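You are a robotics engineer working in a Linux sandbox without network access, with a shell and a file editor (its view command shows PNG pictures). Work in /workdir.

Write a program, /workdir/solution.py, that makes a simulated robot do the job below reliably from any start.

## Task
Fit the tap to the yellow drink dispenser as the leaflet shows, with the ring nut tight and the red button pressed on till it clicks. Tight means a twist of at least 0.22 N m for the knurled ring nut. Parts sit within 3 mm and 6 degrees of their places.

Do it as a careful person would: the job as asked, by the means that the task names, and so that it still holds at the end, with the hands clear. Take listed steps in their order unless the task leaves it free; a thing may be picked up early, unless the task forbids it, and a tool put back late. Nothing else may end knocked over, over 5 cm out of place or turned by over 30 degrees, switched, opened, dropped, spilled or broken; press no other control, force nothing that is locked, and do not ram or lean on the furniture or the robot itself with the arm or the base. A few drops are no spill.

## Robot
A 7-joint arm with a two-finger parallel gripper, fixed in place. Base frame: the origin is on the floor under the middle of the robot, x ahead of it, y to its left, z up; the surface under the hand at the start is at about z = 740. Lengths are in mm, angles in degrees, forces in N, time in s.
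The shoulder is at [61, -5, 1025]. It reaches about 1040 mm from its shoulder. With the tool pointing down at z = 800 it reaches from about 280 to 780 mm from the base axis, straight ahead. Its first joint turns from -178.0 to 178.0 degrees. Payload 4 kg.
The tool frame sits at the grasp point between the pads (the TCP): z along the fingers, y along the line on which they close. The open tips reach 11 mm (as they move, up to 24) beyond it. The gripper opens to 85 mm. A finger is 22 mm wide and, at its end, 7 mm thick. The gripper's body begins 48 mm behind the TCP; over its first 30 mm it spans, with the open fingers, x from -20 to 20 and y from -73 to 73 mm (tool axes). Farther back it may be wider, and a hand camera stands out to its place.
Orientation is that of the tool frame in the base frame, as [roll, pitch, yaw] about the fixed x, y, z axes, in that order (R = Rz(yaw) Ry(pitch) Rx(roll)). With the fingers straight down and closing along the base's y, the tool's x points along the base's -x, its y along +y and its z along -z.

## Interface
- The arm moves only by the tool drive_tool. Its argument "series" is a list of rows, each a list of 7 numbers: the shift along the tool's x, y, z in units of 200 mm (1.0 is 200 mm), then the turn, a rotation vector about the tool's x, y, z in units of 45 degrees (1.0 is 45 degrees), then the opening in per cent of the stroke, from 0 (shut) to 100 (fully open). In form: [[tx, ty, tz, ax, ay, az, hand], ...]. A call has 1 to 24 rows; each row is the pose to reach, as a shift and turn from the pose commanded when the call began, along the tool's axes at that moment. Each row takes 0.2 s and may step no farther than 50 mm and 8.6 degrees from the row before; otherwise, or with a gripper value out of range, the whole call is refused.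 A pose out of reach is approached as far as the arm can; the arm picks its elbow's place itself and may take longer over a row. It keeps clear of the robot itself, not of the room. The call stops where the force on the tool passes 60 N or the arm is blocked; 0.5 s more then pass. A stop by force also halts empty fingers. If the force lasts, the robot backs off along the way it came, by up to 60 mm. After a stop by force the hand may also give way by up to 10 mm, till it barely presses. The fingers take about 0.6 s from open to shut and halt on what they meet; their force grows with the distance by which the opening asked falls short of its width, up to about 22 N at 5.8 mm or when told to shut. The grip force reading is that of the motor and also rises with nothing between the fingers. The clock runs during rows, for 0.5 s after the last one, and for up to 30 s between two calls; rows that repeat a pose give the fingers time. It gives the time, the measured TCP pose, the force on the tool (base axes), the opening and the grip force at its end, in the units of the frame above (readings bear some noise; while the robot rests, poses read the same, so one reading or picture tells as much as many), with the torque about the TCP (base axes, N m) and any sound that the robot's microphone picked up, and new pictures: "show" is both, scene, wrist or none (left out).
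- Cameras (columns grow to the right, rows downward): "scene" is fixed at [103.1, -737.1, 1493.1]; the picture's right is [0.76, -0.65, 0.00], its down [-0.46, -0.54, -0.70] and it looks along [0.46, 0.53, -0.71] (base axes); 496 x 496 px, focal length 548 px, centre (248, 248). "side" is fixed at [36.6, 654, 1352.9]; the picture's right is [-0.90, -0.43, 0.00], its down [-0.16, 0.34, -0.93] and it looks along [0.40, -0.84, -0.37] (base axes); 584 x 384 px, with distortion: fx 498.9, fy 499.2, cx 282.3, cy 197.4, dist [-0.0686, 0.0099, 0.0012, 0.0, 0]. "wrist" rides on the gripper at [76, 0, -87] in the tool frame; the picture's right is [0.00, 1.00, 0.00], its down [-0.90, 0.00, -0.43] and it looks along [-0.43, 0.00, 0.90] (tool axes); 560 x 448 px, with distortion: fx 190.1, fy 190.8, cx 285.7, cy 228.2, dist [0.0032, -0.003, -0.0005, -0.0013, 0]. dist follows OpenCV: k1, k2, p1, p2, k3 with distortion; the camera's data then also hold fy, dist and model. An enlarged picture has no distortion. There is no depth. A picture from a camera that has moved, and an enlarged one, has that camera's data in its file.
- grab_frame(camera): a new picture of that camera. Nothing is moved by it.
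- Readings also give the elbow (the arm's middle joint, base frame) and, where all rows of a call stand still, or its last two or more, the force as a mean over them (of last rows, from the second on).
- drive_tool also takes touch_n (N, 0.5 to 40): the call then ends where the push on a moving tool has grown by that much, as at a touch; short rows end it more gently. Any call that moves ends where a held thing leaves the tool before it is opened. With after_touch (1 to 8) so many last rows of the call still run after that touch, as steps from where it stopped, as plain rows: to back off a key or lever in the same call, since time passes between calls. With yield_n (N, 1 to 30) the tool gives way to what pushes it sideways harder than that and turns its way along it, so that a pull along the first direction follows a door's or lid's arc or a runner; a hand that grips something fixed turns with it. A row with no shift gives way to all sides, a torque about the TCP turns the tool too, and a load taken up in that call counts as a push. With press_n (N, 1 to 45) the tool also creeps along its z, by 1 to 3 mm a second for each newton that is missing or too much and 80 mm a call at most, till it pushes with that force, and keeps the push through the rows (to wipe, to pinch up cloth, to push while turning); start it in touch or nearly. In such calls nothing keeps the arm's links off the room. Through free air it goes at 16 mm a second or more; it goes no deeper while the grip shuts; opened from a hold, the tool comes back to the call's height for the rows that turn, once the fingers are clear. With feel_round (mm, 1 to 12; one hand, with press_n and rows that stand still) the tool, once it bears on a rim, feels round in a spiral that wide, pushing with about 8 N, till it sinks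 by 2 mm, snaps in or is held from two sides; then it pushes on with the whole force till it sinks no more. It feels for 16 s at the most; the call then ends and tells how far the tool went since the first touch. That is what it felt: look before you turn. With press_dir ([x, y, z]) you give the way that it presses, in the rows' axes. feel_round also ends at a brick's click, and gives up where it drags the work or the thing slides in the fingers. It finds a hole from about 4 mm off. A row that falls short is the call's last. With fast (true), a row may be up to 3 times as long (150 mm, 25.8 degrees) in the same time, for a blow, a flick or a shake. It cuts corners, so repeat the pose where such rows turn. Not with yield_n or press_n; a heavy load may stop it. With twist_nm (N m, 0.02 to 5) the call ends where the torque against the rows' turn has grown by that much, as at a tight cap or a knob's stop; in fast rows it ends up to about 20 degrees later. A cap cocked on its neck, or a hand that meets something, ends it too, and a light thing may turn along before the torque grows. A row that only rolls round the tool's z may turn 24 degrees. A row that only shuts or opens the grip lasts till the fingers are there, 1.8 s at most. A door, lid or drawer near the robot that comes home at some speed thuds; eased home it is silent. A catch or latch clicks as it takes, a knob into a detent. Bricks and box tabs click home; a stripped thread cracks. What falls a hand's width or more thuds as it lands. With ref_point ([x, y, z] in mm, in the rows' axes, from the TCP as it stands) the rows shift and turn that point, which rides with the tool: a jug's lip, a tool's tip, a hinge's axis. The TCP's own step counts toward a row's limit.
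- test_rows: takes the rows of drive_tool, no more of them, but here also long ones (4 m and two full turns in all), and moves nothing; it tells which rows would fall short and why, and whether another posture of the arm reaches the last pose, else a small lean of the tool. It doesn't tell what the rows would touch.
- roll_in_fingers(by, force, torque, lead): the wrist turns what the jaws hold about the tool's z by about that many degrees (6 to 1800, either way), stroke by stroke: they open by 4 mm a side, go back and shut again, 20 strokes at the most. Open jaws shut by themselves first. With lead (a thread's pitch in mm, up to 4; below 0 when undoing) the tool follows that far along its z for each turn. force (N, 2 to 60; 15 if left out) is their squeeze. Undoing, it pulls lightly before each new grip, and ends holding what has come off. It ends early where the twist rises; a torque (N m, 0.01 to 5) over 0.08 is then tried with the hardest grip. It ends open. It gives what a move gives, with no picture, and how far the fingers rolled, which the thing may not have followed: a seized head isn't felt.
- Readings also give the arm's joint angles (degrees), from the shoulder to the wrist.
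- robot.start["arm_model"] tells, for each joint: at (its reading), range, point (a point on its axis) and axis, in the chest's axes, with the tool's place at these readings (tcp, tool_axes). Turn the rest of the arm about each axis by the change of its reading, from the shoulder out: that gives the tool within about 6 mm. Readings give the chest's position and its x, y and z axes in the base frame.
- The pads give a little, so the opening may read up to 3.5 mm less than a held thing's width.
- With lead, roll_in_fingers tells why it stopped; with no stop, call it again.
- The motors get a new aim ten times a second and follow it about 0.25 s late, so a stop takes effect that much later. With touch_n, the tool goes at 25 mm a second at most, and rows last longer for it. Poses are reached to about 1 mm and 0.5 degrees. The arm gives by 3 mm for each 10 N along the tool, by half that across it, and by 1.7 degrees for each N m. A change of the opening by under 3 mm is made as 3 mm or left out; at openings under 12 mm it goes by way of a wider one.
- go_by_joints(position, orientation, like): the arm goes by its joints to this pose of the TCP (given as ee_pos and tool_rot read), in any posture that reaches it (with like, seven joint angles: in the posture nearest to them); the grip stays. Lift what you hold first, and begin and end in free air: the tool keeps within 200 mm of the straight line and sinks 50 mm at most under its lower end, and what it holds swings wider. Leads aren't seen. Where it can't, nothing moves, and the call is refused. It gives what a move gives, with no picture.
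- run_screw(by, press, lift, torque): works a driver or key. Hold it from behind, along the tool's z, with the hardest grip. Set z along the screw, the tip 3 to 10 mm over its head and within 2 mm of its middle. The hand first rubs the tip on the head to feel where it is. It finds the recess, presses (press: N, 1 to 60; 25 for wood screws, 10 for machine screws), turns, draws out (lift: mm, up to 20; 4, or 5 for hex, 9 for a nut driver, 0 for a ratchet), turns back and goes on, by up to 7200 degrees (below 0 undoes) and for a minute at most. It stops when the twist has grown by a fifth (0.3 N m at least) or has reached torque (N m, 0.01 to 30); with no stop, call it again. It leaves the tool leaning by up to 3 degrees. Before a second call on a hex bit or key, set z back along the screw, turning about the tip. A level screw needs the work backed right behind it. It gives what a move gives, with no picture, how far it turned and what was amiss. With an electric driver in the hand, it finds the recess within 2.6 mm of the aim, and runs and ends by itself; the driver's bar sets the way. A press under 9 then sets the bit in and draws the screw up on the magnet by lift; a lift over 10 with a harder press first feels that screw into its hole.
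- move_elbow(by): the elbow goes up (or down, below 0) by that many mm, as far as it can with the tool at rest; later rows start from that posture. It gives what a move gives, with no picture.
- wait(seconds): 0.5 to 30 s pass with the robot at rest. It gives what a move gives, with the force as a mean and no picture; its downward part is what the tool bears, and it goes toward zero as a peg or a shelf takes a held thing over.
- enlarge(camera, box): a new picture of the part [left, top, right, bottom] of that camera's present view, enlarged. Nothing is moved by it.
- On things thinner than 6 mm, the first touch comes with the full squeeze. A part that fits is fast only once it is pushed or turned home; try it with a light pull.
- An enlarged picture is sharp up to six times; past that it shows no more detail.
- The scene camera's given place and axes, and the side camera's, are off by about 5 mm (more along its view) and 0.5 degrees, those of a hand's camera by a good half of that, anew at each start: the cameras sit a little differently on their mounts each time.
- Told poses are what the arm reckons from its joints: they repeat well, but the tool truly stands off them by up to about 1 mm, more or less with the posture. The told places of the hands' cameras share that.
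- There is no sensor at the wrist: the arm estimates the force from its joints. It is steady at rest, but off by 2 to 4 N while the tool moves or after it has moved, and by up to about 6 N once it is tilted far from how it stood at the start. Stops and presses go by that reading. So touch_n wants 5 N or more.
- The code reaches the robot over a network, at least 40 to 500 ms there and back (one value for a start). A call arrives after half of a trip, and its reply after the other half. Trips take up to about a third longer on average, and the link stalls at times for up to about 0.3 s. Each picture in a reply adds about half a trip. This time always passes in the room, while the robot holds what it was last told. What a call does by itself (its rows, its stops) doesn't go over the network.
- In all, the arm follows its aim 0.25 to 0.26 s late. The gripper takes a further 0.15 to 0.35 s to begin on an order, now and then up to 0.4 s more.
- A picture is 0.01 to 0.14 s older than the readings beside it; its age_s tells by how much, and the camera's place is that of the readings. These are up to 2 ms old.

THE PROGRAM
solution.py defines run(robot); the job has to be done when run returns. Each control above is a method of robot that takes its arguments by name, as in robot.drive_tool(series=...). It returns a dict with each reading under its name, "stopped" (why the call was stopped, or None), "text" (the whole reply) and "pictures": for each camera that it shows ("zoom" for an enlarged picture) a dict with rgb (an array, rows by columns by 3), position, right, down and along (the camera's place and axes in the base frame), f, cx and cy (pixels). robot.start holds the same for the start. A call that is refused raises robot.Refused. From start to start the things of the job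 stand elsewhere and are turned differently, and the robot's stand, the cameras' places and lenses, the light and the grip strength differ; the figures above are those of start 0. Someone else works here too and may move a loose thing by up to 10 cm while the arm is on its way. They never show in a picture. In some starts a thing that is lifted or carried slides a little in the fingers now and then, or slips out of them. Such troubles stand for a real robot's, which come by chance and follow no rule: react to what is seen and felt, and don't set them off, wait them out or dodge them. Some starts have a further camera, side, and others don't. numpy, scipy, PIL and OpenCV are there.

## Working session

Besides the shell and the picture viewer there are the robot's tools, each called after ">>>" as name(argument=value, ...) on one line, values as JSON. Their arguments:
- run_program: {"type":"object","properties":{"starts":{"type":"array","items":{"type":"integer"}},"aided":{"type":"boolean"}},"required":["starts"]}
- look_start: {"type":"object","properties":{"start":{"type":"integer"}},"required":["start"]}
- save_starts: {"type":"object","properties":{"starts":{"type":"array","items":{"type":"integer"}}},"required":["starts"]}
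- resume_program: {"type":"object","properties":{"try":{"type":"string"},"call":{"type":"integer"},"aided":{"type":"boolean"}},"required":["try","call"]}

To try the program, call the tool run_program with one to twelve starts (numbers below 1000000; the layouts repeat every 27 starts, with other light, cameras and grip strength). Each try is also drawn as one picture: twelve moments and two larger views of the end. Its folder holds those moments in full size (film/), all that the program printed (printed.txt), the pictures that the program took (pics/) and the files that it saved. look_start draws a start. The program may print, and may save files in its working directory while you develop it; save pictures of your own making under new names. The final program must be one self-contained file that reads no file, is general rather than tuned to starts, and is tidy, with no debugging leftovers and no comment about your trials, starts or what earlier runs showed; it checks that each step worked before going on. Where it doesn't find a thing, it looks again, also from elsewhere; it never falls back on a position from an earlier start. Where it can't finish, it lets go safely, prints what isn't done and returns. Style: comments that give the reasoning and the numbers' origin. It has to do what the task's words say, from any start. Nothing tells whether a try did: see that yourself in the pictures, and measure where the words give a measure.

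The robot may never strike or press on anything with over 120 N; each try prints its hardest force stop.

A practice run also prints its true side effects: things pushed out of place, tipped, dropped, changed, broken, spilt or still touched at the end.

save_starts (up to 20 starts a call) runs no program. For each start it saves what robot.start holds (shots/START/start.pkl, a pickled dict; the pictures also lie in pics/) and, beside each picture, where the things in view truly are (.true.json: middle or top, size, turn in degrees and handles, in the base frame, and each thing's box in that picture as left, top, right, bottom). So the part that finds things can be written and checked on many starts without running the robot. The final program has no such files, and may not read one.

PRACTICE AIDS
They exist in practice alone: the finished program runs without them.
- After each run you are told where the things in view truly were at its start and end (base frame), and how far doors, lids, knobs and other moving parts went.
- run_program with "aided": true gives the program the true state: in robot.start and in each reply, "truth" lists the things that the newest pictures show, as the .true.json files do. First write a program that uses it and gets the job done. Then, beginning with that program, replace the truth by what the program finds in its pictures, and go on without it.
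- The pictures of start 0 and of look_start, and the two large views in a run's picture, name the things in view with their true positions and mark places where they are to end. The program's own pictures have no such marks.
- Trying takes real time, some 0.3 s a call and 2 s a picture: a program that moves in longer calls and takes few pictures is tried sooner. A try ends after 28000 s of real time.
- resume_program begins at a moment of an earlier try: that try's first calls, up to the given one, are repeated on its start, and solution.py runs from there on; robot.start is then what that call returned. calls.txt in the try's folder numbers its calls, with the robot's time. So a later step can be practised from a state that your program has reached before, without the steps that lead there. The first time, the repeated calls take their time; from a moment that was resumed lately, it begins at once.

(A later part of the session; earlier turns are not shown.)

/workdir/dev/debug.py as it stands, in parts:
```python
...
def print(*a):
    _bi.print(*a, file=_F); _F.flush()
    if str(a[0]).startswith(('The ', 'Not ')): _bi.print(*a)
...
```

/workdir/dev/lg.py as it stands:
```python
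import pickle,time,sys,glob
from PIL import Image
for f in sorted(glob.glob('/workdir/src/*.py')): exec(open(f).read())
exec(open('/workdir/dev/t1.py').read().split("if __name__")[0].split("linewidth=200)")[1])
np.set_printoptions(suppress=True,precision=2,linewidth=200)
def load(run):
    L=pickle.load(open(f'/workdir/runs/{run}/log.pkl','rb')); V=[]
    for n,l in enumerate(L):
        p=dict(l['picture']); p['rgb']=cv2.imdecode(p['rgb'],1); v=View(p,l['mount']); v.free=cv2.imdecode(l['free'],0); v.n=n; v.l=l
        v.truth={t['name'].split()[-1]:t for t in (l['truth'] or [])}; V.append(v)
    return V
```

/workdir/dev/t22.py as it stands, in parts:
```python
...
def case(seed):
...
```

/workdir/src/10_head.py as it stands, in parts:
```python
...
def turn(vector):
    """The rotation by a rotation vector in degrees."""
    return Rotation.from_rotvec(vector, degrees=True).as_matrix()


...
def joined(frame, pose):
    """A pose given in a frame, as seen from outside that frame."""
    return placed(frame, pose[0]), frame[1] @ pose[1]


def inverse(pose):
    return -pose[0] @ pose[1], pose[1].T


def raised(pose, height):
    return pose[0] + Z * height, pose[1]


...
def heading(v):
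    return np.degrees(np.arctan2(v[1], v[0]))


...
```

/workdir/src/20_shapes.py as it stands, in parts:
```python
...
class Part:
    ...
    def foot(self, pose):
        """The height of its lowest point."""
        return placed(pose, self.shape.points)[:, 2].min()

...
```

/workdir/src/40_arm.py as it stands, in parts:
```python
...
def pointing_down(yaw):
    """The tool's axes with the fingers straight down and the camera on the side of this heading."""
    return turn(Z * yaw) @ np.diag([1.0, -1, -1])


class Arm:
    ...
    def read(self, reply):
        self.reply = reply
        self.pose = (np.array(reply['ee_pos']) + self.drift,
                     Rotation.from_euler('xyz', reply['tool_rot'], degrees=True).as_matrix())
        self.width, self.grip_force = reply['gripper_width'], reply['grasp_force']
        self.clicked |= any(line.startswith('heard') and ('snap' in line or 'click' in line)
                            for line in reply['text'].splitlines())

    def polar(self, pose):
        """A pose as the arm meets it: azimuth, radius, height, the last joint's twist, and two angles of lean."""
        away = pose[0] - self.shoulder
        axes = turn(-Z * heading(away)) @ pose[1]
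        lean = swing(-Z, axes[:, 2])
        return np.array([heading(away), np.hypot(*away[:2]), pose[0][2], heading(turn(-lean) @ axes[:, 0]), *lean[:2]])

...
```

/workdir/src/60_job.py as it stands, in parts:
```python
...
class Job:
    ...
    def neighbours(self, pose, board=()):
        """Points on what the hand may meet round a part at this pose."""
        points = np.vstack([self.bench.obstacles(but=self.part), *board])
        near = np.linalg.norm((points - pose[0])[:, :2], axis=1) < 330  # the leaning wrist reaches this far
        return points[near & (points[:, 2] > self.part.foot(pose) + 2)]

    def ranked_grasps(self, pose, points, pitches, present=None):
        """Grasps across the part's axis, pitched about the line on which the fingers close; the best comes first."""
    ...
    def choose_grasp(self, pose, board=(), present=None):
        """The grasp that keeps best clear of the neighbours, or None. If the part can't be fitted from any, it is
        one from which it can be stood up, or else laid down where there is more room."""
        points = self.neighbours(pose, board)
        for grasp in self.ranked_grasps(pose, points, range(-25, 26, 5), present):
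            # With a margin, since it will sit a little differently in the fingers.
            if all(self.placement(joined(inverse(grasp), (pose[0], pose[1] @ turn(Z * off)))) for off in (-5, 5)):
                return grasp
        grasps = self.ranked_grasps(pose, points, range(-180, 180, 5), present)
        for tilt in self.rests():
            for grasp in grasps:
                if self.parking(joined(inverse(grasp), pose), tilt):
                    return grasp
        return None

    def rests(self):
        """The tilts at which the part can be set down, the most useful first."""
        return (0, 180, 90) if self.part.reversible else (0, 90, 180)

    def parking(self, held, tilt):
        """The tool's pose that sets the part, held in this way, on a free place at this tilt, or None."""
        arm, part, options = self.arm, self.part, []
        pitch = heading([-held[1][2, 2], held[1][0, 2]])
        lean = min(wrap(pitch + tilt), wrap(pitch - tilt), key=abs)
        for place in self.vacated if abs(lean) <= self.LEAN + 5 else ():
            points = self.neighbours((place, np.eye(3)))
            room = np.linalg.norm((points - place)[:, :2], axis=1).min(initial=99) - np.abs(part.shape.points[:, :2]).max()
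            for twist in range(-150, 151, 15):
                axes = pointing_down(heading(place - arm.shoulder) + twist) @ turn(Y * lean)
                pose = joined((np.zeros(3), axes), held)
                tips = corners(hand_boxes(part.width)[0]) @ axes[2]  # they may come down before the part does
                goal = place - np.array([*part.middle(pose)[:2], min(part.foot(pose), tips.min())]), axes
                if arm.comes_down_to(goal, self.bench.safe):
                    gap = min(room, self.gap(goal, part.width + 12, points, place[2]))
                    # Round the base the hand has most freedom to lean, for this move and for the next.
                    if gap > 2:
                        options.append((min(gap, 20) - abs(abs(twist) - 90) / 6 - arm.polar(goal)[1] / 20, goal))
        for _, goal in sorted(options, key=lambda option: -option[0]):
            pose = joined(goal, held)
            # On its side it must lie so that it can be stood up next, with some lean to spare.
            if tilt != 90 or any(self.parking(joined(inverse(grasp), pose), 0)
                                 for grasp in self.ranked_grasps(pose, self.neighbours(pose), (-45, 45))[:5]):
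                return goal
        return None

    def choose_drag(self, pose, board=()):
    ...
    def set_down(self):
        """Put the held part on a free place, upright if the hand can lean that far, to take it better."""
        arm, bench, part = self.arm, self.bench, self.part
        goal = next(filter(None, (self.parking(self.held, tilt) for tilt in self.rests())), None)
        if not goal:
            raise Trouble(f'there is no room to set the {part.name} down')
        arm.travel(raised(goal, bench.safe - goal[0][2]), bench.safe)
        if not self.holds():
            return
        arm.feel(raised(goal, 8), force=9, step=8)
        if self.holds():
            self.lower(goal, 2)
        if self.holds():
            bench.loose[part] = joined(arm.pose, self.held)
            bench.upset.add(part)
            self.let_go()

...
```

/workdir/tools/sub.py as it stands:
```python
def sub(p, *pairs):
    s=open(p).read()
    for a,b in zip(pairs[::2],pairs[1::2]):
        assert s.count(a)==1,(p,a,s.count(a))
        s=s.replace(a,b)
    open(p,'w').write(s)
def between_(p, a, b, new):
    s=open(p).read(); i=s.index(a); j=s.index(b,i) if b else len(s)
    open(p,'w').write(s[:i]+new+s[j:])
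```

```bash
cd /workdir; cat dev/t22.py; cat dev/debug.py; cat tools/build.sh tools/drops.sh; ls dev tools; ls runs 2>/dev/null | tail; ls
```

```text
exec(open('dev/lg.py').read())
import json
from multiprocessing import Pool
def case(seed):
    rng=np.random.default_rng(seed); st=rng.integers(0,14)
    class R: start=pickle.load(open(f'shots/{st}/start.pkl','rb'))
    T={}
    for f in glob.glob(f'shots/{st}/pics/*.true.json'):
        d=json.load(open(f)); d=d if isinstance(d,list) else d.get('things',d.get('truth'))
        T.update({t['name'].split()[-1]:t for t in d})
    j=Job(R); b=j.bench; I=np.eye(3); d=T['dispenser']; ax=turn(Z*d['yaw']); b.top=940; b.stub=(np.array([*d['centre'][:2],940.])+85*ax[:,0],ax)
    k=rng.integers(0,5); part=j.part=PARTS[k]; b.fitted={p:p.seat for p in PARTS[:k]}
    for i,p in enumerate(PARTS):
        t=T.get(p.name.split()[-1])
        if not t: continue
        axes=turn(Z*t['yaw']); pl=np.array([*t['centre'][:2],t['foot_top_z'][0]])-(14*axes[:,0] if p is SPOUT_PART else 0)
        if i>k: b.loose[p]=(pl,axes)
        else: j.vacated.append(pl)
    if not j.vacated: return None
    a=j.vacated[-1]; 
    for _ in range(50):
        at=a+(b.stub[0]-a)*rng.uniform(0,1)+rng.normal(0,40,3); tilt=rng.choice([90,90,180] if not part.reversible else [90,0])
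        axes=turn(Z*rng.uniform(0,360))@turn(Y*tilt)@turn(Z*(rng.choice([90,-90,180]) if part is SPOUT_PART else 0))
        loc=placed(inverse(b.stub),at); deck=-165<loc[0]<45 and abs(loc[1])<55
        pose=(at*[1,1,0],axes); pose=raised(pose,(884 if deck else 740)-part.foot(pose))
        P=j.neighbours(pose); from scipy.spatial import cKDTree
        if cKDTree(P).query(placed(pose,part.shape.points))[0].min()>3 and (deck or not(-230<loc[0]<60 and abs(loc[1])<80)): break
    story='%d L%d %s %s %s:'%(seed,st,part.name,tilt,loc[:2].round()); t=time.time()
    for n in range(8):
        g=j.choose_grasp(pose)
        if not g:
            e=j.choose_drag(pose)
            if not e: story+=' STUCK'; break
            pose=(pose[0]+e[1][0]-e[0][0],pose[1]); story+=' drag'; continue
        j.grasps.append(g); held=joined(inverse(g),pose)
        if j.placement(held): story+=' ok'; break
        goal=next(filter(None,(j.parking(held,t) for t in j.rests())),None)
        if not goal: story+=' NOPARK'; break
        pose=joined(goal,held); story+=' %d'%round(between(pose[1][:,2],Z))
        if part.reversible and pose[1][2,2]<-0.5: pose=part.turned_over(pose)
    else: story+=' LOOP'
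    return story+' (%.0f s)'%(time.time()-t)
if __name__=='__main__':
    with Pool(2) as P:
        for s in P.imap(case,range(int(sys.argv[1]),int(sys.argv[2]))): print(s,flush=True)


# ---- development wrapper (not part of the final program)
import pickle as _pk, time as _time, traceback as _tb
from PIL import Image as _Im
np.set_printoptions(suppress=True, precision=2, linewidth=200)
import builtins as _bi
_F = open('trace.txt', 'w')
def print(*a):
    _bi.print(*a, file=_F); _F.flush()
    if str(a[0]).startswith(('The ', 'Not ')): _bi.print(*a)
_STORY = []; _TINT = []; _LOG = []; _ERR = []; _SHEET = []
def _name(shape):
    for n in ('SEAL', 'SPOUT', 'NUT', 'STEM', 'BUTTON', 'HOLDER'):
        if shape.solids[0] is globals()[n].solids[0]: return n.lower()
    return 'stub'
def _draw(view, shape, pose, text):
    s = view.scale(pose[0]); k = 3.2 / s
    c = view.project(pose[0] + pose[1] @ (shape.middle if _name(shape) != 'stub' else -Z * 15))
    M = np.array([[k, 0, 128 - k * c[0]], [0, k, 128 - k * c[1]]])
    im = cv2.warpAffine(view.rgb.astype(np.uint8), M, (256, 256), flags=cv2.INTER_CUBIC)
    P, _ = shape.outline(pose, view, 3.0)
    for u in np.round(view.project(placed(pose, P)) @ M[:, :2].T + M[:, 2]).astype(int):
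        if 0 <= u[0] < 256 and 0 <= u[1] < 256: im[u[1], u[0]] = (0, 255, 0)
    cv2.putText(im, text, (2, 12), 0, .42, (255, 255, 0), 1)
    _SHEET.append(im)
_fit = fit
def fit(views, shape, pose, *a, **k):
    s, p = _fit(views, shape, pose, *a, **k)
    v = views[0]
    if _QUIET[0] <= 0:
        _draw(v, shape, p, '%d %s %.2f z%.1f' % (getattr(v, 'n', -1), _name(shape), s, p[0][2]))
        print('    fit', getattr(v, 'n', -1), _name(shape), '%.2f' % s, p[0], 'tilt %.1f' % between(p[1][:, 2], Z), 'yaw %.1f' % heading(p[1][:, 0]))
    return s, p
_QUIET = [0]
_look = Arm.look
def _look2(self, point, span, blockers=()):
    v = _look(self, point, span, blockers); v.n = len(_LOG)
    _LOG.append(dict(picture=self.robot.last_zoom, mount=self.mount.copy(), free=cv2.imencode('.png', v.free)[1], pose=self.pose, width=self.width, point=np.array(point), truth=self.robot.last_truth, bench=(_JOB[0].bench.stub, _JOB[0].bench.top, _JOB[0].bench.white), part=_JOB[0].part.name))
    return v
Arm.look = _look2
_DROPS = list(globals().get('_DROPS', [])); _JOB = []
class _Robot:
    def mischief(s, f, k):
        job = _JOB[0]; rows = np.array(k['series'])
        if not job.held or job.part.name not in _DROPS: s.due = None; return f(**k)
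        if s.due is None: s.due = s.t + s.rng.uniform(*globals().get('_WHEN', (3, 10)))
        n = int((s.due - s.t) / 0.2)
        if n >= len(rows) or not rows[:, :6].any(): return f(**k)
        n = max(n, 1); _DROPS.remove(job.part.name); s.due = None
        rows = np.vstack([rows[:n], rows[n - 1:n], rows[n - 1:n]]); rows[n:, 6] = (job.part.width + 7) / 0.85
        r = dict(f(**dict(k, series=rows.tolist()))); r['stopped'] = 'dropped'
        s.r.drive_tool(series=[[0] * 6 + [job.arm.opening / 0.85]] * 8); r['gripper_width'] = job.arm.opening; r['grasp_force'] = 0.1
        T = [t for c in ('scene', 'wrist') for t in s.r.grab_frame(camera=c).get('truth', []) if t['name'].split()[-1] == job.part.name.split()[-1]]
        _STORY.append('DROP(z%.0f %s)' % (r['ee_pos'][2], T and '%s t%s' % ([int(c) for c in T[0]['centre']], T[0]['tilt']))); print('  DROP', _STORY[-1])
        return r
    def __init__(s, r): s.r = r; s.start = r.start; s.Refused = r.Refused; s.calls = 0; s.last_truth = None; s.t = 0; s.due = None; s.rng = np.random.default_rng(int(abs(r.start['pictures']['scene']['position'][0]) * 1000))
    def __getattr__(s, n):
        f = getattr(s.r, n)
        def g(**k):
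            r = s.mischief(f, k) if n == 'drive_tool' and _DROPS else f(**k); s.calls += 1; s.t = r.get('t', s.t)
            if n == 'enlarge':
                z = dict(r['pictures']['zoom']); z['rgb'] = cv2.imencode('.jpg', z['rgb'], [1, 97])[1]; s.last_zoom = z; s.last_truth = r.get('truth')
            elif 'ee_pos' in r:
                extra = [l[:110] for l in r['text'].split('\n') if l.split(':')[0] not in ('t', 'ee_pos', 'tool_rot', 'wrist_force', 'ft_torque', 'gripper_width', 'grasp_force', 'joint angles', 'elbow', 'chest position', 'chest axes', 'mean force') and not l.startswith('joints allow')]
                print('      #%d' % s.calls, n[:5], len(k.get('series', [])), r['t'], r['ee_pos'], r['tool_rot'], 'F', r['wrist_force'], 'Tz', r['ft_torque'][2], 'w', r['gripper_width'], r['grasp_force'], 'j7', r['joint angles'][6], *extra)
            return r
        return g
def _trace(cls, *names):
    for n in names:
        def wrap_(f, n=n):
            def g(self, *a, **k):
                print('  >', n, *[x.name for x in a if isinstance(x, Part)], self.part.name if isinstance(self, Job) else '', '#%d' % self.arm.robot.calls)
                q = n in ('calibrate',); _QUIET[0] += q
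                try: r = f(self, *a, **k)
                finally: _QUIET[0] -= q
                if n in ('find_dispenser', 'calibrate', 'measure_stub'): print('  <', n, r, self.stub[0], '%.1f' % heading(self.stub[1][:, 0]), self.arm.mount if n == 'calibrate' else '')
                elif n == 'inspect': print('  <', n, r, *([self.held[0], 'axis', self.held[1][:, 2].round(3), 'x', self.held[1][:, 0], 'n', self.sightings] if r else []))
                elif n == 'survey': print('  <', {p.name: q[0].round(1).tolist() for p, q in self.loose.items()})
                elif n in ('confirm', 'search'): print('  <', n, r, *([self.loose[a[0]][0], 'axis', self.loose[a[0]][1][:, 2]] if a[0] in self.loose else []))
                elif n == 'choose_grasp' and r: print('  <', n, r[0], 'polar', self.arm.polar(r)[3:], 'pitch %.0f' % between(r[1][:, 2], -a[0][1][:, 2]))
                elif n == 'on_stub' and r: print('  <', n, r[0] - self.bench.stub[0] - Z * self.part.seat, '%.1f' % between(r[1][:, 0], self.bench.stub[1][:, 0]))
                elif n == 'choose_drag' and r: print('  <', n, r[0][0], r[1][0], self.arm.polar(r[0])[3:])
                else: print('  <', n, r)
                if isinstance(self, Job) and n in ('pick', 'drag', 'place', 'set_down', 'on_stub', 'drive_home', 'retake'): _STORY.append(n + ('' if r or n == 'set_down' else '!'))
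                if n == 'fit_part': _STORY.append('|')
                return r
            return g
        if hasattr(cls, n): setattr(cls, n, wrap_(getattr(cls, n)))
_trace(Bench, 'find_dispenser', 'calibrate', 'measure_stub', 'survey', 'confirm', 'search')
if 'Job' in globals(): _trace(Job, *[n for n in vars(Job) if not n.startswith('_') and callable(vars(Job)[n]) and n not in ('placement', 'pads_on', 'gap', 'ranked_grasps', 'rests', 'parking', 'neighbours', 'lower', 'holds', 'let_go', 'gripping', 'within', 'rise')])
_tint = Bench.tint
def _tint2(self, colour, view):
    t = _tint(self, colour, view); _TINT.append((view.n, t, (colour / self.white).round())); return t; print('    tint', view.n, t, (colour / self.white).round(), np.median(view.rgb[..., 1][view.free > 0])); return t
Bench.tint = _tint2
_init = Job.__init__
def _init2(self, robot): _JOB.append(self); _init(self, robot)
Job.__init__ = _init2
_spot = Bench.spot
def _spot2(self, views, part, *a, **k):
    _QUIET[0] += 1
    try: r = _spot(self, views, part, *a, **k)
    finally: _QUIET[0] -= 1
    sc = [(s, p) for s, p in sorted(self.scores, key=lambda f: -f[0]) if p]
    if sc: print('    spot', [v.n for v in views], part.name, *['%.2f@%.0f%s' % (s, between(p[1][:, 2], Z), part.middle(p).round().astype(int)) for s, p in sc[:3]])
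    if sc and len(views) > 1:
        for v in views: _draw(v, part.shape, sc[0][1], '%d %s %.2f' % (v.n, part.name, sc[0][0]))
    return r
Bench.spot = _spot2
_run = run
def run(robot):
    t = _time.time(); r = _Robot(robot)
    try: _run(r)
    except Exception as e: print(_tb.format_exc()); _ERR.append(repr(e))
    _pk.dump(_LOG, open('log.pkl', 'wb'))
    for i in range(0, len(_SHEET), 42):
        ims = _SHEET[i:i + 42]
        ims += [ims[0] * 0] * (-len(ims) % 7)
        _Im.fromarray(np.vstack([np.hstack(ims[j:j + 7]) for j in range(0, len(ims), 7)])).save('fits%d.jpg' % (i // 42), quality=90)
    _bi.print(' '.join(_STORY).replace('pick place on_stub |', 'ok').replace('pick place on_stub on_stub drive_home |', 'ok'))
    _bi.print(*_ERR, 'END real %.0f s, %d calls, %d looks' % (_time.time() - t, r.calls, len(_LOG)))
cd /workdir; cat src/*.py "$@" > solution.py; python -m py_compile solution.py && wc -l solution.py
# usage: drops.sh "['seal', 'button']" [when]
cd /workdir; (echo; echo "_DROPS = $1"; [ -n "$2" ] && echo "_WHEN = $2"; cat dev/debug.py) > /tmp/x.py; sh tools/build.sh /tmp/x.py
dev:
base0.py
base1.py
debug.py
dragtest.py
e1.py
e10.py
e11.py
e12.py
e2.py
e3.py
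e4.py
e5.py
e6.py
e7.py
e8.py
e9.py
fliptest.py
lg.py
m1.py
m2.py
m3.py
m4.py
m5.py
meas.py
stemset.pkl
stemset.py
t1.py
t10.py
t11.py
t12.py
t13.py
t14.py
t15.py
t16.py
t17.py
t18.py
t19.py
t2.py
t20.py
t20b.py
t20c.py
t21.py
t22.py
t3.py
t4.py
t5.py
t6.py
t7.py
t8.py
t9.py
truth.py

tools:
build.sh
drops.sh
lag.py
last.sh
mont.py
nutangle.py
nutplace.py
pr.sh
sub.py
tz.py
025_start40
026_start29
026_start36
026_start37
026_start38
027_start28
027_start41
028_start28
029_start30
029_start31
__pycache__
dev
pics
runs
shots
solution.py
src
src_v1
src_v2
start0
tools
```

```bash
cd /workdir; cat dev/lg.py; cat > /tmp/p.py <<'E'
import sys; sys.argv=['x','0','1']
src=open('dev/t22.py').read().split("if __name__")[0]
exec(src)
import cProfile,pstats,signal
def h(*a): raise KeyboardInterrupt
signal.signal(signal.SIGALRM,h); signal.alarm(40)
_p=Job.parking; N=[0]
def p(self,held,tilt):
    r=_p(self,held,tilt); N[0]+=1
    if N[0]%50==1: print(N[0],self.part.name,tilt,len(self.vacated),bool(r),flush=True)
    return r
Job.parking=p
pr=cProfile.Profile()
try: pr.runcall(case,1)
except KeyboardInterrupt: pass
pstats.Stats(pr).sort_stats('cumtime').print_stats(22)
E
python /tmp/p.py 2>&1 | cut -c1-150 | tail -60
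```

```text
import pickle,time,sys,glob
from PIL import Image
for f in sorted(glob.glob('/workdir/src/*.py')): exec(open(f).read())
exec(open('/workdir/dev/t1.py').read().split("if __name__")[0].split("linewidth=200)")[1])
np.set_printoptions(suppress=True,precision=2,linewidth=200)
def load(run):
    L=pickle.load(open(f'/workdir/runs/{run}/log.pkl','rb')); V=[]
    for n,l in enumerate(L):
        p=dict(l['picture']); p['rgb']=cv2.imdecode(p['rgb'],1); v=View(p,l['mount']); v.free=cv2.imdecode(l['free'],0); v.n=n; v.l=l
        v.truth={t['name'].split()[-1]:t for t in (l['truth'] or [])}; V.append(v)
    return V
1 ring nut 0 3 False
51 ring nut 0 3 False
101 ring nut 0 3 False
151 ring nut 0 3 False
201 ring nut 0 3 False
251 ring nut 0 3 False
301 ring nut 0 3 False
351 ring nut 0 3 False
401 ring nut 0 3 False
451 ring nut 0 3 False
501 ring nut 0 3 False
551 ring nut 0 3 False
601 ring nut 90 3 False
651 ring nut 90 3 False
701 ring nut 90 3 False
751 ring nut 90 3 False
801 ring nut 90 3 False
851 ring nut 90 3 False
         35397339 function calls (35396941 primitive calls) in 39.990 seconds

   Ordered by: cumulative time
   List reduced from 356 to 22 due to restriction <22>

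   ncalls  tottime  percall  cumtime  percall filename:lineno(function)
        1    0.001    0.001   40.000   40.000 <string>:4(case)
        1    0.001    0.001   39.972   39.972 <string>:105(choose_grasp)
  859/851    0.001    0.000   36.996    0.043 /tmp/p.py:8(p)
  859/851    0.077    0.000   36.994    0.043 <string>:124(parking)
     6907    0.044    0.000   20.274    0.003 <string>:92(comes_down_to)
      184    0.175    0.001   16.662    0.091 <string>:77(ranked_grasps)
     6907    0.690    0.000   14.802    0.002 <string>:97(from_polar)
   144594    0.241    0.000   12.678    0.000 <string>:79(reaches)
   155021    1.600    0.000   11.713    0.000 <string>:72(posture)
     3521    0.323    0.000   10.014    0.003 <string>:66(gap)
     3521    2.335    0.001    9.287    0.003 <string>:26(box_gap)
      339    0.050    0.000    6.829    0.020 <string>:71(neighbours)
      339    0.008    0.000    6.694    0.020 <string>:181(obstacles)
      339    0.004    0.000    6.111    0.018 <string>:54(tap_points)
      339    0.005    0.000    5.987    0.018 <string>:66(__init__)
   427929    5.972    0.000    5.972    0.000 {method 'reduce' of 'numpy.ufunc' objects}
     1356    0.544    0.000    5.892    0.004 <string>:50(skin)
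    10427    0.146    0.000    4.154    0.000 <string>:83(suits)
```

```bash
cd /workdir; cat > /tmp/p.py <<'E'
import sys; sys.argv=['x','0','1']
src=open('dev/t22.py').read().split("if __name__")[0]
exec(src)
_c=Job.choose_grasp
def c(self,pose,*a):
    part=self.part; print(part.name,pose[0],pose[1][:,2],self.vacated,self.bench.stub[0])
    pts=self.neighbours(pose); t=time.time()
    G=self.ranked_grasps(pose,pts,range(-180,180,5)); print(len(G),time.time()-t)
    ps=[round(heading([-h[1][2,2],h[1][0,2]])) for h in (joined(inverse(g),pose) for g in G)]
    print(sorted(set(ps)), ps[:20])
    _r=self.ranked_grasps
    def r(pose,points,pitches,*a):
        g=_r(pose,points,pitches,*a); print('  look',pose[0],pose[1][:,2],len(g),[ (self.arm.polar(x)[3:].round(), bool(self.parking(joined(inverse(x),pose),0))) for x in g[:3]]); return g
    self.ranked_grasps=r
    for g in G[:2]:
        print(self.arm.polar(g)); print(self.parking(joined(inverse(g),pose),90))
    sys.exit()
Job.choose_grasp=c
case(1)
E
timeout 200 python /tmp/p.py 2>&1 | cut -c1-220 | tail -60
```

```text
ring nut [ 487.65 -304.71  898.  ] [ 0. -0. -1.] [array([ 394., -383.,  748.]), array([ 454.51, -389.01,  748.  ]), array([ 489., -552.,  740.])] [ 473.67 -236.98  940.  ]
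600 2.1915478706359863
[-180, -175, -170, -165, -160, -155, -150, -145, -140, -135, -130, -125, 140, 145, 150, 155, 160, 165, 170, 175] [175, -175, -180, -180, -175, 175, -170, 170, -165, 165, -160, 160, -155, 155, -125, 165, -165, 170, -170, 
[-35.35 524.83 908.77 108.32  -4.75  -1.57]
None
[-35.35 524.83 908.77 -71.68  -4.75  -1.57]
None
```

```bash
cd /workdir; sed -i 's/for g in G\[:2\]:/for g in [g for g,p in zip(G,ps) if abs(p)<=145][:2]:/' /tmp/p.py; timeout 200 python /tmp/p.py 2>&1 | cut -c1-220 | tail -70
```

```text
ring nut [ 487.65 -304.71  898.  ] [ 0. -0. -1.] [array([ 394., -383.,  748.]), array([ 454.51, -389.01,  748.  ]), array([ 489., -552.,  740.])] [ 473.67 -236.98  940.  ]
600 1.8622746467590332
[-180, -175, -170, -165, -160, -155, -150, -145, -140, -135, -130, -125, 140, 145, 150, 155, 160, 165, 170, 175] [175, -175, -180, -180, -175, 175, -170, 170, -165, 165, -160, 160, -155, 155, -125, 165, -165, 170, -170, 
[-36.53 528.55 907.23 109.5   51.84  18.36]
  look [ 388.72 -387.6   765.29] [ 0.75  0.66 -0.  ] 0 []
  look [ 387.71 -386.08  765.29] [ 0.9   0.44 -0.  ] 0 []
  look [ 449.6  -393.99  765.29] [ 0.7   0.71 -0.  ] 0 []
  look [ 390.1  -388.81  765.29] [ 0.56  0.83 -0.  ] 0 []
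  look [ 448.47 -392.55  765.29] [ 0.86  0.51 -0.  ] 0 []
  look [ 387.13 -384.35  765.29] [ 0.98  0.19 -0.  ] 1 [(array([-115.,  -33.,   33.]), False)]
  look [ 451.05 -395.1   765.29] [ 0.49  0.87 -0.  ] 0 []
  look [ 391.73 -389.62  765.29] [ 0.32  0.95 -0.  ] 0 []
  look [ 447.76 -390.87  765.29] [ 0.96  0.27 -0.  ] 0 []
  look [ 447.51 -389.06  765.29] [ 1.    0.01 -0.  ] 0 []
  look [ 493.23 -546.42  757.29] [-0.6 -0.8 -0. ] 0 []
  look [ 393.52 -389.98  765.29] [ 0.07  1.   -0.  ] 0 []
  look [ 397.08 -389.29  765.29] [-0.44  0.9  -0.  ] 0 []
  look [ 452.75 -395.78  765.29] [ 0.25  0.97 -0.  ] 0 []
  look [ 395.35 -389.87  765.29] [-0.19  0.98 -0.  ] 0 []
  look [ 482.07 -552.96  757.29] [ 0.99  0.14 -0.  ] 0 []
  look [ 482.55 -554.72  757.29] [ 0.92  0.39 -0.  ] 1 [(array([-116.,  -49.,   -4.]), False)]
  look [ 398.6  -388.28  765.29] [-0.66  0.75 -0.  ] 0 []
  look [ 482.05 -551.13  757.29] [ 0.99 -0.12 -0.  ] 0 []
  look [ 454.56 -396.01  765.29] [-0.01  1.   -0.  ] 0 []
  look [ 399.81 -386.9   765.29] [-0.83  0.56 -0.  ] 0 []
  look [ 400.98 -383.48  765.29] [-1.    0.07 -0.  ] 2 [(array([ 40.,  41., -23.]), False), (array([ 37.,  45., -19.]), False)]
  look [ 482.52 -549.36  757.29] [ 0.93 -0.38 -0.  ] 0 []
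  look [ 400.62 -385.27  765.29] [-0.95  0.32 -0.  ] 0 []
  look [ 488.04 -545.07  757.29] [ 0.14 -0.99 -0.  ] 0 []
None
[-36.13 528.21 910.1  116.61  31.29  15.67]
None
```

```bash
cd /workdir; cat > /tmp/e.py <<'E'
exec(open('tools/sub.py').read())
p='src/60_job.py'
sub(p, "if self.parking(joined(inverse(grasp), pose), tilt):", "if self.parkings(joined(inverse(grasp), pose), tilt):",
'''    def parking(self, held, tilt):
        """The tool's pose that sets the part, held in this way, on a free place at this tilt, or None."""''',
'''    def parkings(self, held, tilt):
        """The tool's poses that set the part, held in this way, on a free place at this tilt; the best comes first."""''',
'''        for _, goal in sorted(options, key=lambda option: -option[0]):
            pose = joined(goal, held)
            # On its side it must lie so that it can be stood up next, with some lean to spare.
            if tilt != 90 or any(self.parking(joined(inverse(grasp), pose), 0)
                                 for grasp in self.ranked_grasps(pose, self.neighbours(pose), (-45, 45))[:5]):
                return goal
        return None
''',
'''        return [goal for _, goal in sorted(options, key=lambda option: -option[0])]

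    def choose_parking(self, held):
        """The tool's pose that sets the part down, or None. On its side it is best laid so that it can be stood up
        next, with some lean to spare."""
        def can_stand_up(pose):
            return any(self.parkings(joined(inverse(grasp), pose), 0)
                       for grasp in self.ranked_grasps(pose, self.neighbours(pose), (-45, 45))[:5])

        for tilt in self.rests():
            goals = self.parkings(held, tilt)
            if goals:
                return next((goal for goal in goals if tilt != 90 or can_stand_up(joined(goal, held))), goals[0])
        return None
''',
"goal = next(filter(None, (self.parking(self.held, tilt) for tilt in self.rests())), None)", "goal = self.choose_parking(self.held)")
sub('dev/t22.py', "next(filter(None,(j.parking(held,t) for t in j.rests())),None)", "j.choose_parking(held)")
sub('dev/debug.py', "'rests', 'parking',", "'rests', 'parkings', 'choose_parking',")
E
python /tmp/e.py; timeout 560 python dev/t22.py 0 100 > /tmp/t22.txt; cat /tmp/t22.txt
```

```text
0 L11 valve stem 90 [184.  -6.]: 0 ok (3 s)
1 L6 ring nut 180 [45. 53.]: 90 90 90 0 ok (71 s)
2 L11 spout 0 [222. -46.]: ok (1 s)
3 L11 seal 90 [149. -46.]: 0 ok (3 s)
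4 L10 button 90 [ -94. -176.]: 0 ok (7 s)
5 L9 button 90 [127. -87.]: 90 90 90 0 ok (239 s)
6 L6 ring nut 180 [224.  58.]: 90 90 90 0 ok (58 s)
7 L13 valve stem 180 [80. 50.]: 90 0 ok (8 s)
8 L10 spout 90 [-27. -52.]: drag drag drag drag drag drag drag drag LOOP (20 s)
9 L5 button 180 [  47. -161.]: 90 90 0 ok (60 s)
10 L10 button 90 [ -71. -145.]: 90 0 ok (62 s)
11 L1 seal 90 [-44.  87.]: drag 0 ok (6 s)
12 L8 spout 90 [ -6. 168.]: drag drag drag drag drag drag drag drag LOOP (100 s)
13 L12 button 180 [-46.  -9.]: 90 90 90 0 ok (123 s)
14 L2 button 90 [226. -85.]: 90 90 90 0 ok (154 s)
15 L13 valve stem 180 [121.  47.]: 90 0 ok (8 s)
16 L7 ring nut 90 [ 183. -207.]: 0 ok (3 s)
17 L10 button 90 [ -22. -187.]: 0 ok (6 s)
18 L12 spout 90 [-70. 212.]: drag drag drag drag drag drag drag drag LOOP (95 s)
19 L8 ring nut 90 [-28.  40.]: 0 ok (3 s)
20 L12 spout 0 [-103.  300.]: ok (1 s)
21 L4 valve stem 90 [ -35. -172.]: 0 ok (4 s)
22 L10 spout 90 [-110. -178.]: 0 ok (2 s)
23 L0 valve stem 90 [ 113. -183.]: 90 0 ok (5 s)
24 L5 spout 0 [  45. -155.]: ok (1 s)
25 L7 seal 90 [-80.  23.]: 0 ok (2 s)
26 L12 ring nut 90 [-122.  184.]: 0 ok (4 s)
27 L0 valve stem 90 [ 148. -227.]: 90 90 90 0 ok (9 s)
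```

```bash
cd /workdir; for d in runs/*; do grep -H -o "DROP(z[^)]*)" $d/trace.txt 2>/dev/null | tr '\n' ' ' | sed "s#$d/trace.txt:##g" | awk -v d=$d 'NF{print d, $0}'; done | cut -c1-260; ls runs | wc -l
```

```text
runs/025_start36 DROP(z979 [409, -264, 752] t0) DROP(z974 [526, -139, 905] t0) DROP(z983 [472, -338, 755] t180) 
runs/025_start37 DROP(z981 [234, -516, 888] t0) DROP(z978 [255, -494, 894] t180) DROP(z983 [267, -519, 891] t0) DROP(z1007 [300, -530, 904] t0) 
runs/025_start38 DROP(z974 [439, -149, 890] t6) 
runs/025_start40 DROP(z942 [94, -444, 752] t0) DROP(z977 [331, -334, 894] t180) DROP(z983 [78, -505, 766] t90) DROP(z1021 [72, -452, 755] t85) DROP(z998 [181, -532, 759] t0) 
runs/026_start29 DROP(z974 [529, -216, 890] t6) DROP(z985 [537, -447, 758] t180) 
runs/026_start36 DROP(z980 [409, -259, 752] t27) DROP(z974 [526, -140, 905] t0) DROP(z982 [478, -278, 755] t0) DROP(z1005 [500, -106, 904] t0) DROP(z999 [487, -214, 756] t73) 
runs/026_start37 DROP(z980 [235, -517, 888] t0) DROP(z978 [263, -490, 894] t180) DROP(z984 [281, -530, 891] t0) DROP(z1009 [278, -496, 904] t0) DROP(z984 [293, -540, 945] t0) 
runs/026_start38 DROP(z977 [440, -119, 888] t0) DROP(z980 [437, -117, 894] t0) DROP(z861 [433, -499, 747] t0) DROP(z974 [447, -434, 768] t0) DROP(z998 [486, -218, 895] t0) 
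64
```

```bash
cd /workdir; cat > /tmp/p.py <<'E'
import sys; n=int(sys.argv[1]); sys.argv=['x','0','1']
src=open('dev/t22.py').read().split("if __name__")[0]
exec(src)
def c(self,held):
    part=self.part; print(part.name,self.vacated,self.bench.stub[0],heading(self.bench.stub[1][:,0]),{p.name:q[0] for p,q in self.bench.loose.items()})
    for place in self.vacated:
      print(place, self.arm.polar((place,pointing_down(0)))[:2])
      pts=self.neighbours((place,np.eye(3)))
      for yaw in range(0,360,30):
        ax=turn(Z*(yaw+heading(place-self.arm.shoulder)))@turn(Y*90); pose=(place,ax); pose=raised(pose,place[2]-part.foot(pose))
        out=[]
        for pitch in (35,40,45,50,55,60):
            G=self.ranked_grasps(pose,pts,(-pitch,pitch))
            out.append('%d:%d/%d'%(pitch,sum(bool(self.parkings(joined(inverse(g),pose),0)) for g in G[:3]),len(G)))
        print('  ',yaw,*out)
    sys.exit()
Job.choose_parking=c
case(n)
E
timeout 280 python /tmp/p.py 5 2>&1 | cut -c1-320 | tail -70
```

```text
button [array([ 385., -296.,  748.]), array([ 444.22, -309.05,  748.  ]), array([ 393., -464.,  740.]), array([ 499., -471.,  740.]), array([ 509., -357.,  748.])] [ 515.97 -129.17  940.  ] -46.99999999999999 {}
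[ 385. -296.  748.] [-42.34 439.66]
   0 35:0/0 40:0/0 45:0/0 50:3/5 55:3/5 60:3/5
   30 35:0/0 40:0/0 45:0/2 50:1/7 55:2/7 60:2/7
   60 35:1/1 40:0/2 45:0/2 50:1/4 55:2/4 60:2/6
   90 35:0/0 40:0/0 45:0/0 50:0/0 55:0/0 60:0/4
   120 35:0/0 40:0/0 45:0/0 50:0/0 55:0/0 60:0/1
   150 35:0/0 40:0/0 45:0/0 50:0/0 55:0/0 60:1/2
   180 35:0/0 40:0/0 45:0/0 50:0/0 55:0/0 60:0/0
   210 35:0/0 40:0/0 45:0/0 50:0/0 55:0/0 60:1/2
   240 35:0/0 40:0/2 45:0/2 50:1/5 55:1/6 60:1/6
   270 35:2/2 40:0/3 45:0/3 50:0/8 55:1/9 60:1/9
   300 35:2/2 40:0/3 45:0/3 50:0/8 55:1/8 60:1/8
   330 35:0/0 40:0/0 45:0/2 50:1/7 55:2/7 60:2/7
[ 444.22 -309.05  748.  ] [-38.82 493.15]
   0 35:0/0 40:0/0 45:0/0 50:0/0 55:3/5 60:3/5
   30 35:0/0 40:0/0 45:0/0 50:2/5 55:2/7 60:2/7
   60 35:0/0 40:0/0 45:0/2 50:1/4 55:2/4 60:2/6
   90 35:0/0 40:0/0 45:0/0 50:0/0 55:0/0 60:0/0
   120 35:0/0 40:0/0 45:0/0 50:0/0 55:0/0 60:0/0
   150 35:0/0 40:0/0 45:0/0 50:0/0 55:0/0 60:0/0
   180 35:0/0 40:0/0 45:0/0 50:0/0 55:0/0 60:0/0
   210 35:0/0 40:0/0 45:0/0 50:0/0 55:1/2 60:2/4
   240 35:1/1 40:0/2 45:0/3 50:0/7 55:2/7 60:1/8
   270 35:2/2 40:0/4 45:0/4 50:0/9 55:1/9 60:1/9
   300 35:3/3 40:0/3 45:0/4 50:0/9 55:1/9 60:1/9
   330 35:0/0 40:0/0 45:0/0 50:2/5 55:2/7 60:2/7
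[ 393. -464.  740.] [-54.34 571.21]
   0 35:0/0 40:0/0 45:0/0 50:0/0 55:0/0 60:0/0
   30 35:0/0 40:0/0 45:0/0 50:0/0 55:0/0 60:2/2
   60 35:0/0 40:0/2 45:0/3 50:0/6 55:1/8 60:1/8
   90 35:3/3 40:0/4 45:0/5 50:0/10 55:1/10 60:1/10
   120 35:2/2 40:0/3 45:0/4 50:0/8 55:1/8 60:1/8
   150 35:0/0 40:0/0 45:0/0 50:1/2 55:1/2 60:2/4
   180 35:0/0 40:0/0 45:0/0 50:0/0 55:0/0 60:0/0
   210 35:0/0 40:0/0 45:0/0 50:1/2 55:1/2 60:2/4
   240 35:2/2 40:0/3 45:0/4 50:0/8 55:1/8 60:1/8
   270 35:3/3 40:0/4 45:0/5 50:0/10 55:1/10 60:1/10
   300 35:0/0 40:0/2 45:0/3 50:0/6 55:1/8 60:1/8
   330 35:0/0 40:0/0 45:0/0 50:0/0 55:0/0 60:2/2
[ 499. -471.  740.] [-47.02 643.94]
   0 35:0/0 40:0/0 45:0/0 50:0/0 55:0/0 60:0/0
   30 35:0/0 40:0/0 45:0/0 50:0/0 55:0/0 60:0/0
   60 35:0/0 40:0/0 45:0/0 50:0/0 55:1/2 60:2/4
   90 35:2/2 40:0/4 45:0/4 50:0/8 55:1/8 60:1/8
   120 35:1/1 40:0/4 45:0/4 50:0/10 55:1/10 60:1/10
   150 35:0/0 40:0/0 45:0/0 50:1/2 55:1/6 60:1/8
   180 35:0/0 40:0/0 45:0/0 50:0/0 55:0/0 60:0/5
   210 35:0/0 40:0/0 45:0/0 50:1/2 55:1/6 60:1/8
   240 35:3/3 40:0/4 45:0/4 50:0/10 55:1/10 60:1/10
   270 35:2/2 40:0/4 45:0/4 50:0/8 55:1/8 60:1/8
   300 35:0/0 40:0/0 45:0/0 50:0/0 55:1/2 60:2/4
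   330 35:0/0 40:0/0 45:0/0 50:0/0 55:0/0 60:0/0
[ 509. -357.  748.] [-38.5  573.69]
   0 35:0/0 40:0/0 45:0/0 50:0/0 55:0/0 60:0/0
   30 35:0/0 40:0/0 45:0/0 50:0/0 55:0/0 60:2/2
   60 35:0/0 40:0/2 45:0/2 50:0/6 55:1/8 60:1/8
   90 35:3/3 40:0/4 45:0/5 50:0/10 55:1/10 60:1/10
   120 35:0/0 40:0/0 45:0/0 50:0/1 55:0/1 60:0/5
   150 35:0/0 40:0/0 45:0/0 50:0/0 55:0/0 60:0/3
   180 35:0/0 40:0/0 45:0/0 50:0/0 55:0/0 60:0/0
   210 35:0/0 40:0/0 45:0/0 50:1/2 55:2/4 60:1/6
   240 35:2/2 40:0/3 45:0/4 50:0/8 55:1/8 60:1/10
   270 35:3/3 40:0/5 45:0/5 50:0/10 55:1/10 60:1/10
   300 35:0/0 40:0/2 45:0/2 50:0/6 55:2/8 60:1/8
   330 35:0/0 40:0/0 45:0/0 50:0/0 55:0/0 60:2/2
```

```bash
cd /workdir; cat > /tmp/e.py <<'E'
exec(open('tools/sub.py').read())
p='src/60_job.py'
sub(p, '''        """The tool's pose that sets the part down, or None. On its side it is best laid so that it can be stood up
        next, with some lean to spare."""
        def can_stand_up(pose):
            return any(self.parkings(joined(inverse(grasp), pose), 0)
                       for grasp in self.ranked_grasps(pose, self.neighbours(pose), (-45, 45))[:5])
''', '''        """The tool's pose that sets the part down, or None. On its side it is laid so that it can be stood up next."""
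        def can_stand_up(pose):
            # Of that quarter turn only 35 degrees can be a lean to the camera's side, or it would meet the table.
            return any(self.parkings(joined(inverse(grasp), pose), 0)
                       for grasp in self.ranked_grasps(pose, self.neighbours(pose), (-55, -35, 35, 55)))
''')
E
python /tmp/e.py; timeout 560 python dev/t22.py 0 100 > /tmp/t22.txt; cat /tmp/t22.txt
```

```text
0 L11 valve stem 90 [184.  -6.]: 0 ok (3 s)
1 L6 ring nut 180 [45. 53.]: 90 0 ok (8 s)
2 L11 spout 0 [222. -46.]: ok (1 s)
3 L11 seal 90 [149. -46.]: 0 ok (3 s)
4 L10 button 90 [ -94. -176.]: 0 ok (7 s)
5 L9 button 90 [127. -87.]: 90 0 ok (10 s)
6 L6 ring nut 180 [224.  58.]: 90 90 0 ok (13 s)
7 L13 valve stem 180 [80. 50.]: 90 0 ok (8 s)
8 L10 spout 90 [-27. -52.]: drag drag drag drag drag drag drag drag LOOP (23 s)
9 L5 button 180 [  47. -161.]: 90 0 ok (15 s)
10 L10 button 90 [ -71. -145.]: 90 0 ok (9 s)
11 L1 seal 90 [-44.  87.]: drag 0 ok (8 s)
12 L8 spout 90 [ -6. 168.]: drag drag drag drag drag drag drag drag LOOP (114 s)
13 L12 button 180 [-46.  -9.]: 90 0 ok (13 s)
14 L2 button 90 [226. -85.]: 90 0 ok (8 s)
15 L13 valve stem 180 [121.  47.]: 90 0 ok (8 s)
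16 L7 ring nut 90 [ 183. -207.]: 0 ok (3 s)
17 L10 button 90 [ -22. -187.]: 0 ok (7 s)
18 L12 spout 90 [-70. 212.]: drag drag drag drag drag drag drag drag LOOP (104 s)
19 L8 ring nut 90 [-28.  40.]: 0 ok (3 s)
20 L12 spout 0 [-103.  300.]: ok (1 s)
21 L4 valve stem 90 [ -35. -172.]: 0 ok (4 s)
22 L10 spout 90 [-110. -178.]: 0 ok (2 s)
23 L0 valve stem 90 [ 113. -183.]: 90 0 ok (5 s)
24 L5 spout 0 [  45. -155.]: ok (1 s)
25 L7 seal 90 [-80.  23.]: 0 ok (3 s)
26 L12 ring nut 90 [-122.  184.]: 0 ok (5 s)
27 L0 valve stem 90 [ 148. -227.]: 90 90 90 0 ok (11 s)
28 L9 button 180 [ 28. -40.]: 90 0 ok (10 s)
29 L13 seal 0 [94.  7.]: ok (2 s)
30 L1 spout 90 [-78. 158.]: 180 ok (2 s)
31 L7 button 180 [170. -56.]: 90 0 ok (11 s)
32 L12 seal 0 [-15. 151.]: ok (2 s)
33 L12 ring nut 90 [-96. 123.]: 0 ok (3 s)
34 L0 seal 0 [  5. -94.]: ok (2 s)
35 L1 spout 0 [-85. 126.]: drag ok (6 s)
36 L5 seal 90 [  18. -141.]: 0 ok (4 s)
37 L2 valve stem 180 [ 63. -70.]: 90 0 ok (8 s)
38 L3 ring nut 90 [232.  52.]: 90 0 ok (6 s)
39 L13 ring nut 180 [260.  83.]: 90 0 ok (8 s)
40 L7 valve stem 90 [ 60. -94.]: 0 ok (3 s)
41 L9 button 90 [  66. -139.]: 0 ok (3 s)
42 L1 valve stem 90 [-63. 174.]: 0 ok (3 s)
43 L7 valve stem 180 [ 295. -190.]: 90 0 ok (7 s)
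44 L9 seal 0 [  -0. -115.]: ok (2 s)
45 L12 ring nut 90 [-67. 135.]: 0 ok (4 s)
46 L7 button 180 [ 112. -106.]: 90 0 ok (11 s)
47 L1 valve stem 90 [-67. 200.]: 90 0 ok (5 s)
48 L1 spout 0 [-37. 131.]: ok (0 s)
49 L0 spout 90 [ -1. -48.]: 0 ok (2 s)
50 L10 valve stem 90 [ -37. -123.]: drag drag 0 ok (9 s)
51 L5 button 90 [ 75. -50.]: drag 90 0 ok (11 s)
52 L13 valve stem 90 [129.  85.]: 90 0 ok (4 s)
53 L10 seal 90 [  2. -40.]: 90 0 ok (5 s)
54 L4 spout 90 [  64. -120.]: 180 ok (2 s)
55 L13 button 180 [-54. -50.]: 90 0 ok (7 s)
56 L5 valve stem 90 [ 153. -176.]: 90 0 ok (6 s)
57 L0 valve stem 90 [ 73. -93.]: drag 90 0 ok (7 s)
58 L7 spout 0 [ 91. -85.]: ok (1 s)
59 L11 ring nut 90 [319. -61.]: 0 ok (3 s)
60 L2 spout 0 [204. -45.]: ok (1 s)
61 L5 spout 90 [  30. -199.]: 0 ok (2 s)
62 L6 valve stem 90 [95. 33.]: 0 ok (3 s)
63 L6 ring nut 90 [ 64. 126.]: 90 0 ok (6 s)
64 L7 button 180 [  61. -108.]: 90 0 ok (11 s)
65 L2 seal 0 [135. -24.]: ok (2 s)
66 L13 button 90 [76. 68.]: 0 ok (5 s)
67 L10 ring nut 180 [-109. -283.]: 90 0 ok (9 s)
68 L6 ring nut 180 [18. 53.]: 90 90 0 ok (9 s)
69 L0 ring nut 180 [180. -82.]: 90 0 ok (10 s)
70 L9 spout 0 [ 123. -151.]: ok (1 s)
71 L13 spout 90 [81. 32.]: drag drag drag drag drag drag drag drag LOOP (64 s)
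72 L13 button 90 [136. 192.]: 0 ok (4 s)
73 L11 ring nut 90 [214. -58.]: 0 ok (3 s)
74 L2 button 90 [105.  25.]: 90 0 ok (7 s)
75 L9 spout 90 [  68. -125.]: 0 ok (1 s)
76 L7 button 90 [  60. -107.]: 90 0 ok (6 s)
77 L0 valve stem 90 [ 179. -114.]: 90 0 ok (5 s)
78 L10 ring nut 90 [  -9. -146.]: drag 90 0 ok (13 s)
79 L1 button 180 [-220.  187.]: 90 0 ok (12 s)
80 L12 valve stem 90 [-233.  285.]: 90 0 ok (6 s)
81 L0 ring nut 90 [  96. -229.]: 0 ok (4 s)
82 L10 button 90 [-80. -36.]: 0 ok (6 s)
83 L10 spout 90 [-124. -137.]: drag drag drag drag drag drag drag drag LOOP (60 s)
84 L9 valve stem 90 [ 114. -170.]: 90 0 ok (6 s)
85 L9 seal 0 [  19. -163.]: ok (2 s)
86 L13 valve stem 90 [205. 145.]: 0 ok (3 s)
87 L8 ring nut 90 [-75. 194.]: 90 0 ok (7 s)
88 L7 spout 90 [110. -35.]: 0 ok (3 s)
89 L12 ring nut 90 [-58.  34.]: 0 ok (4 s)
90 L9 spout 0 [  8. -45.]: ok (0 s)
91 L10 spout 90 [-11. -51.]: 180 ok (2 s)
92 L6 valve stem 180 [333. 127.]: 90 0 ok (6 s)
93 L13 button 180 [ 7. 52.]: 90 0 ok (7 s)
94 L0 spout 0 [-12. -53.]: ok (0 s)
95 L6 ring nut 90 [73. 90.]: 0 ok (4 s)
96 L11 valve stem 90 [133. -56.]: 90 0 ok (4 s)
97 L1 valve stem 90 [-108.  255.]: 90 0 ok (6 s)
98 L4 button 90 [  86. -119.]: 90 0 ok (10 s)
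99 L13 ring nut 90 [125.  37.]: 90 0 ok (5 s)
```

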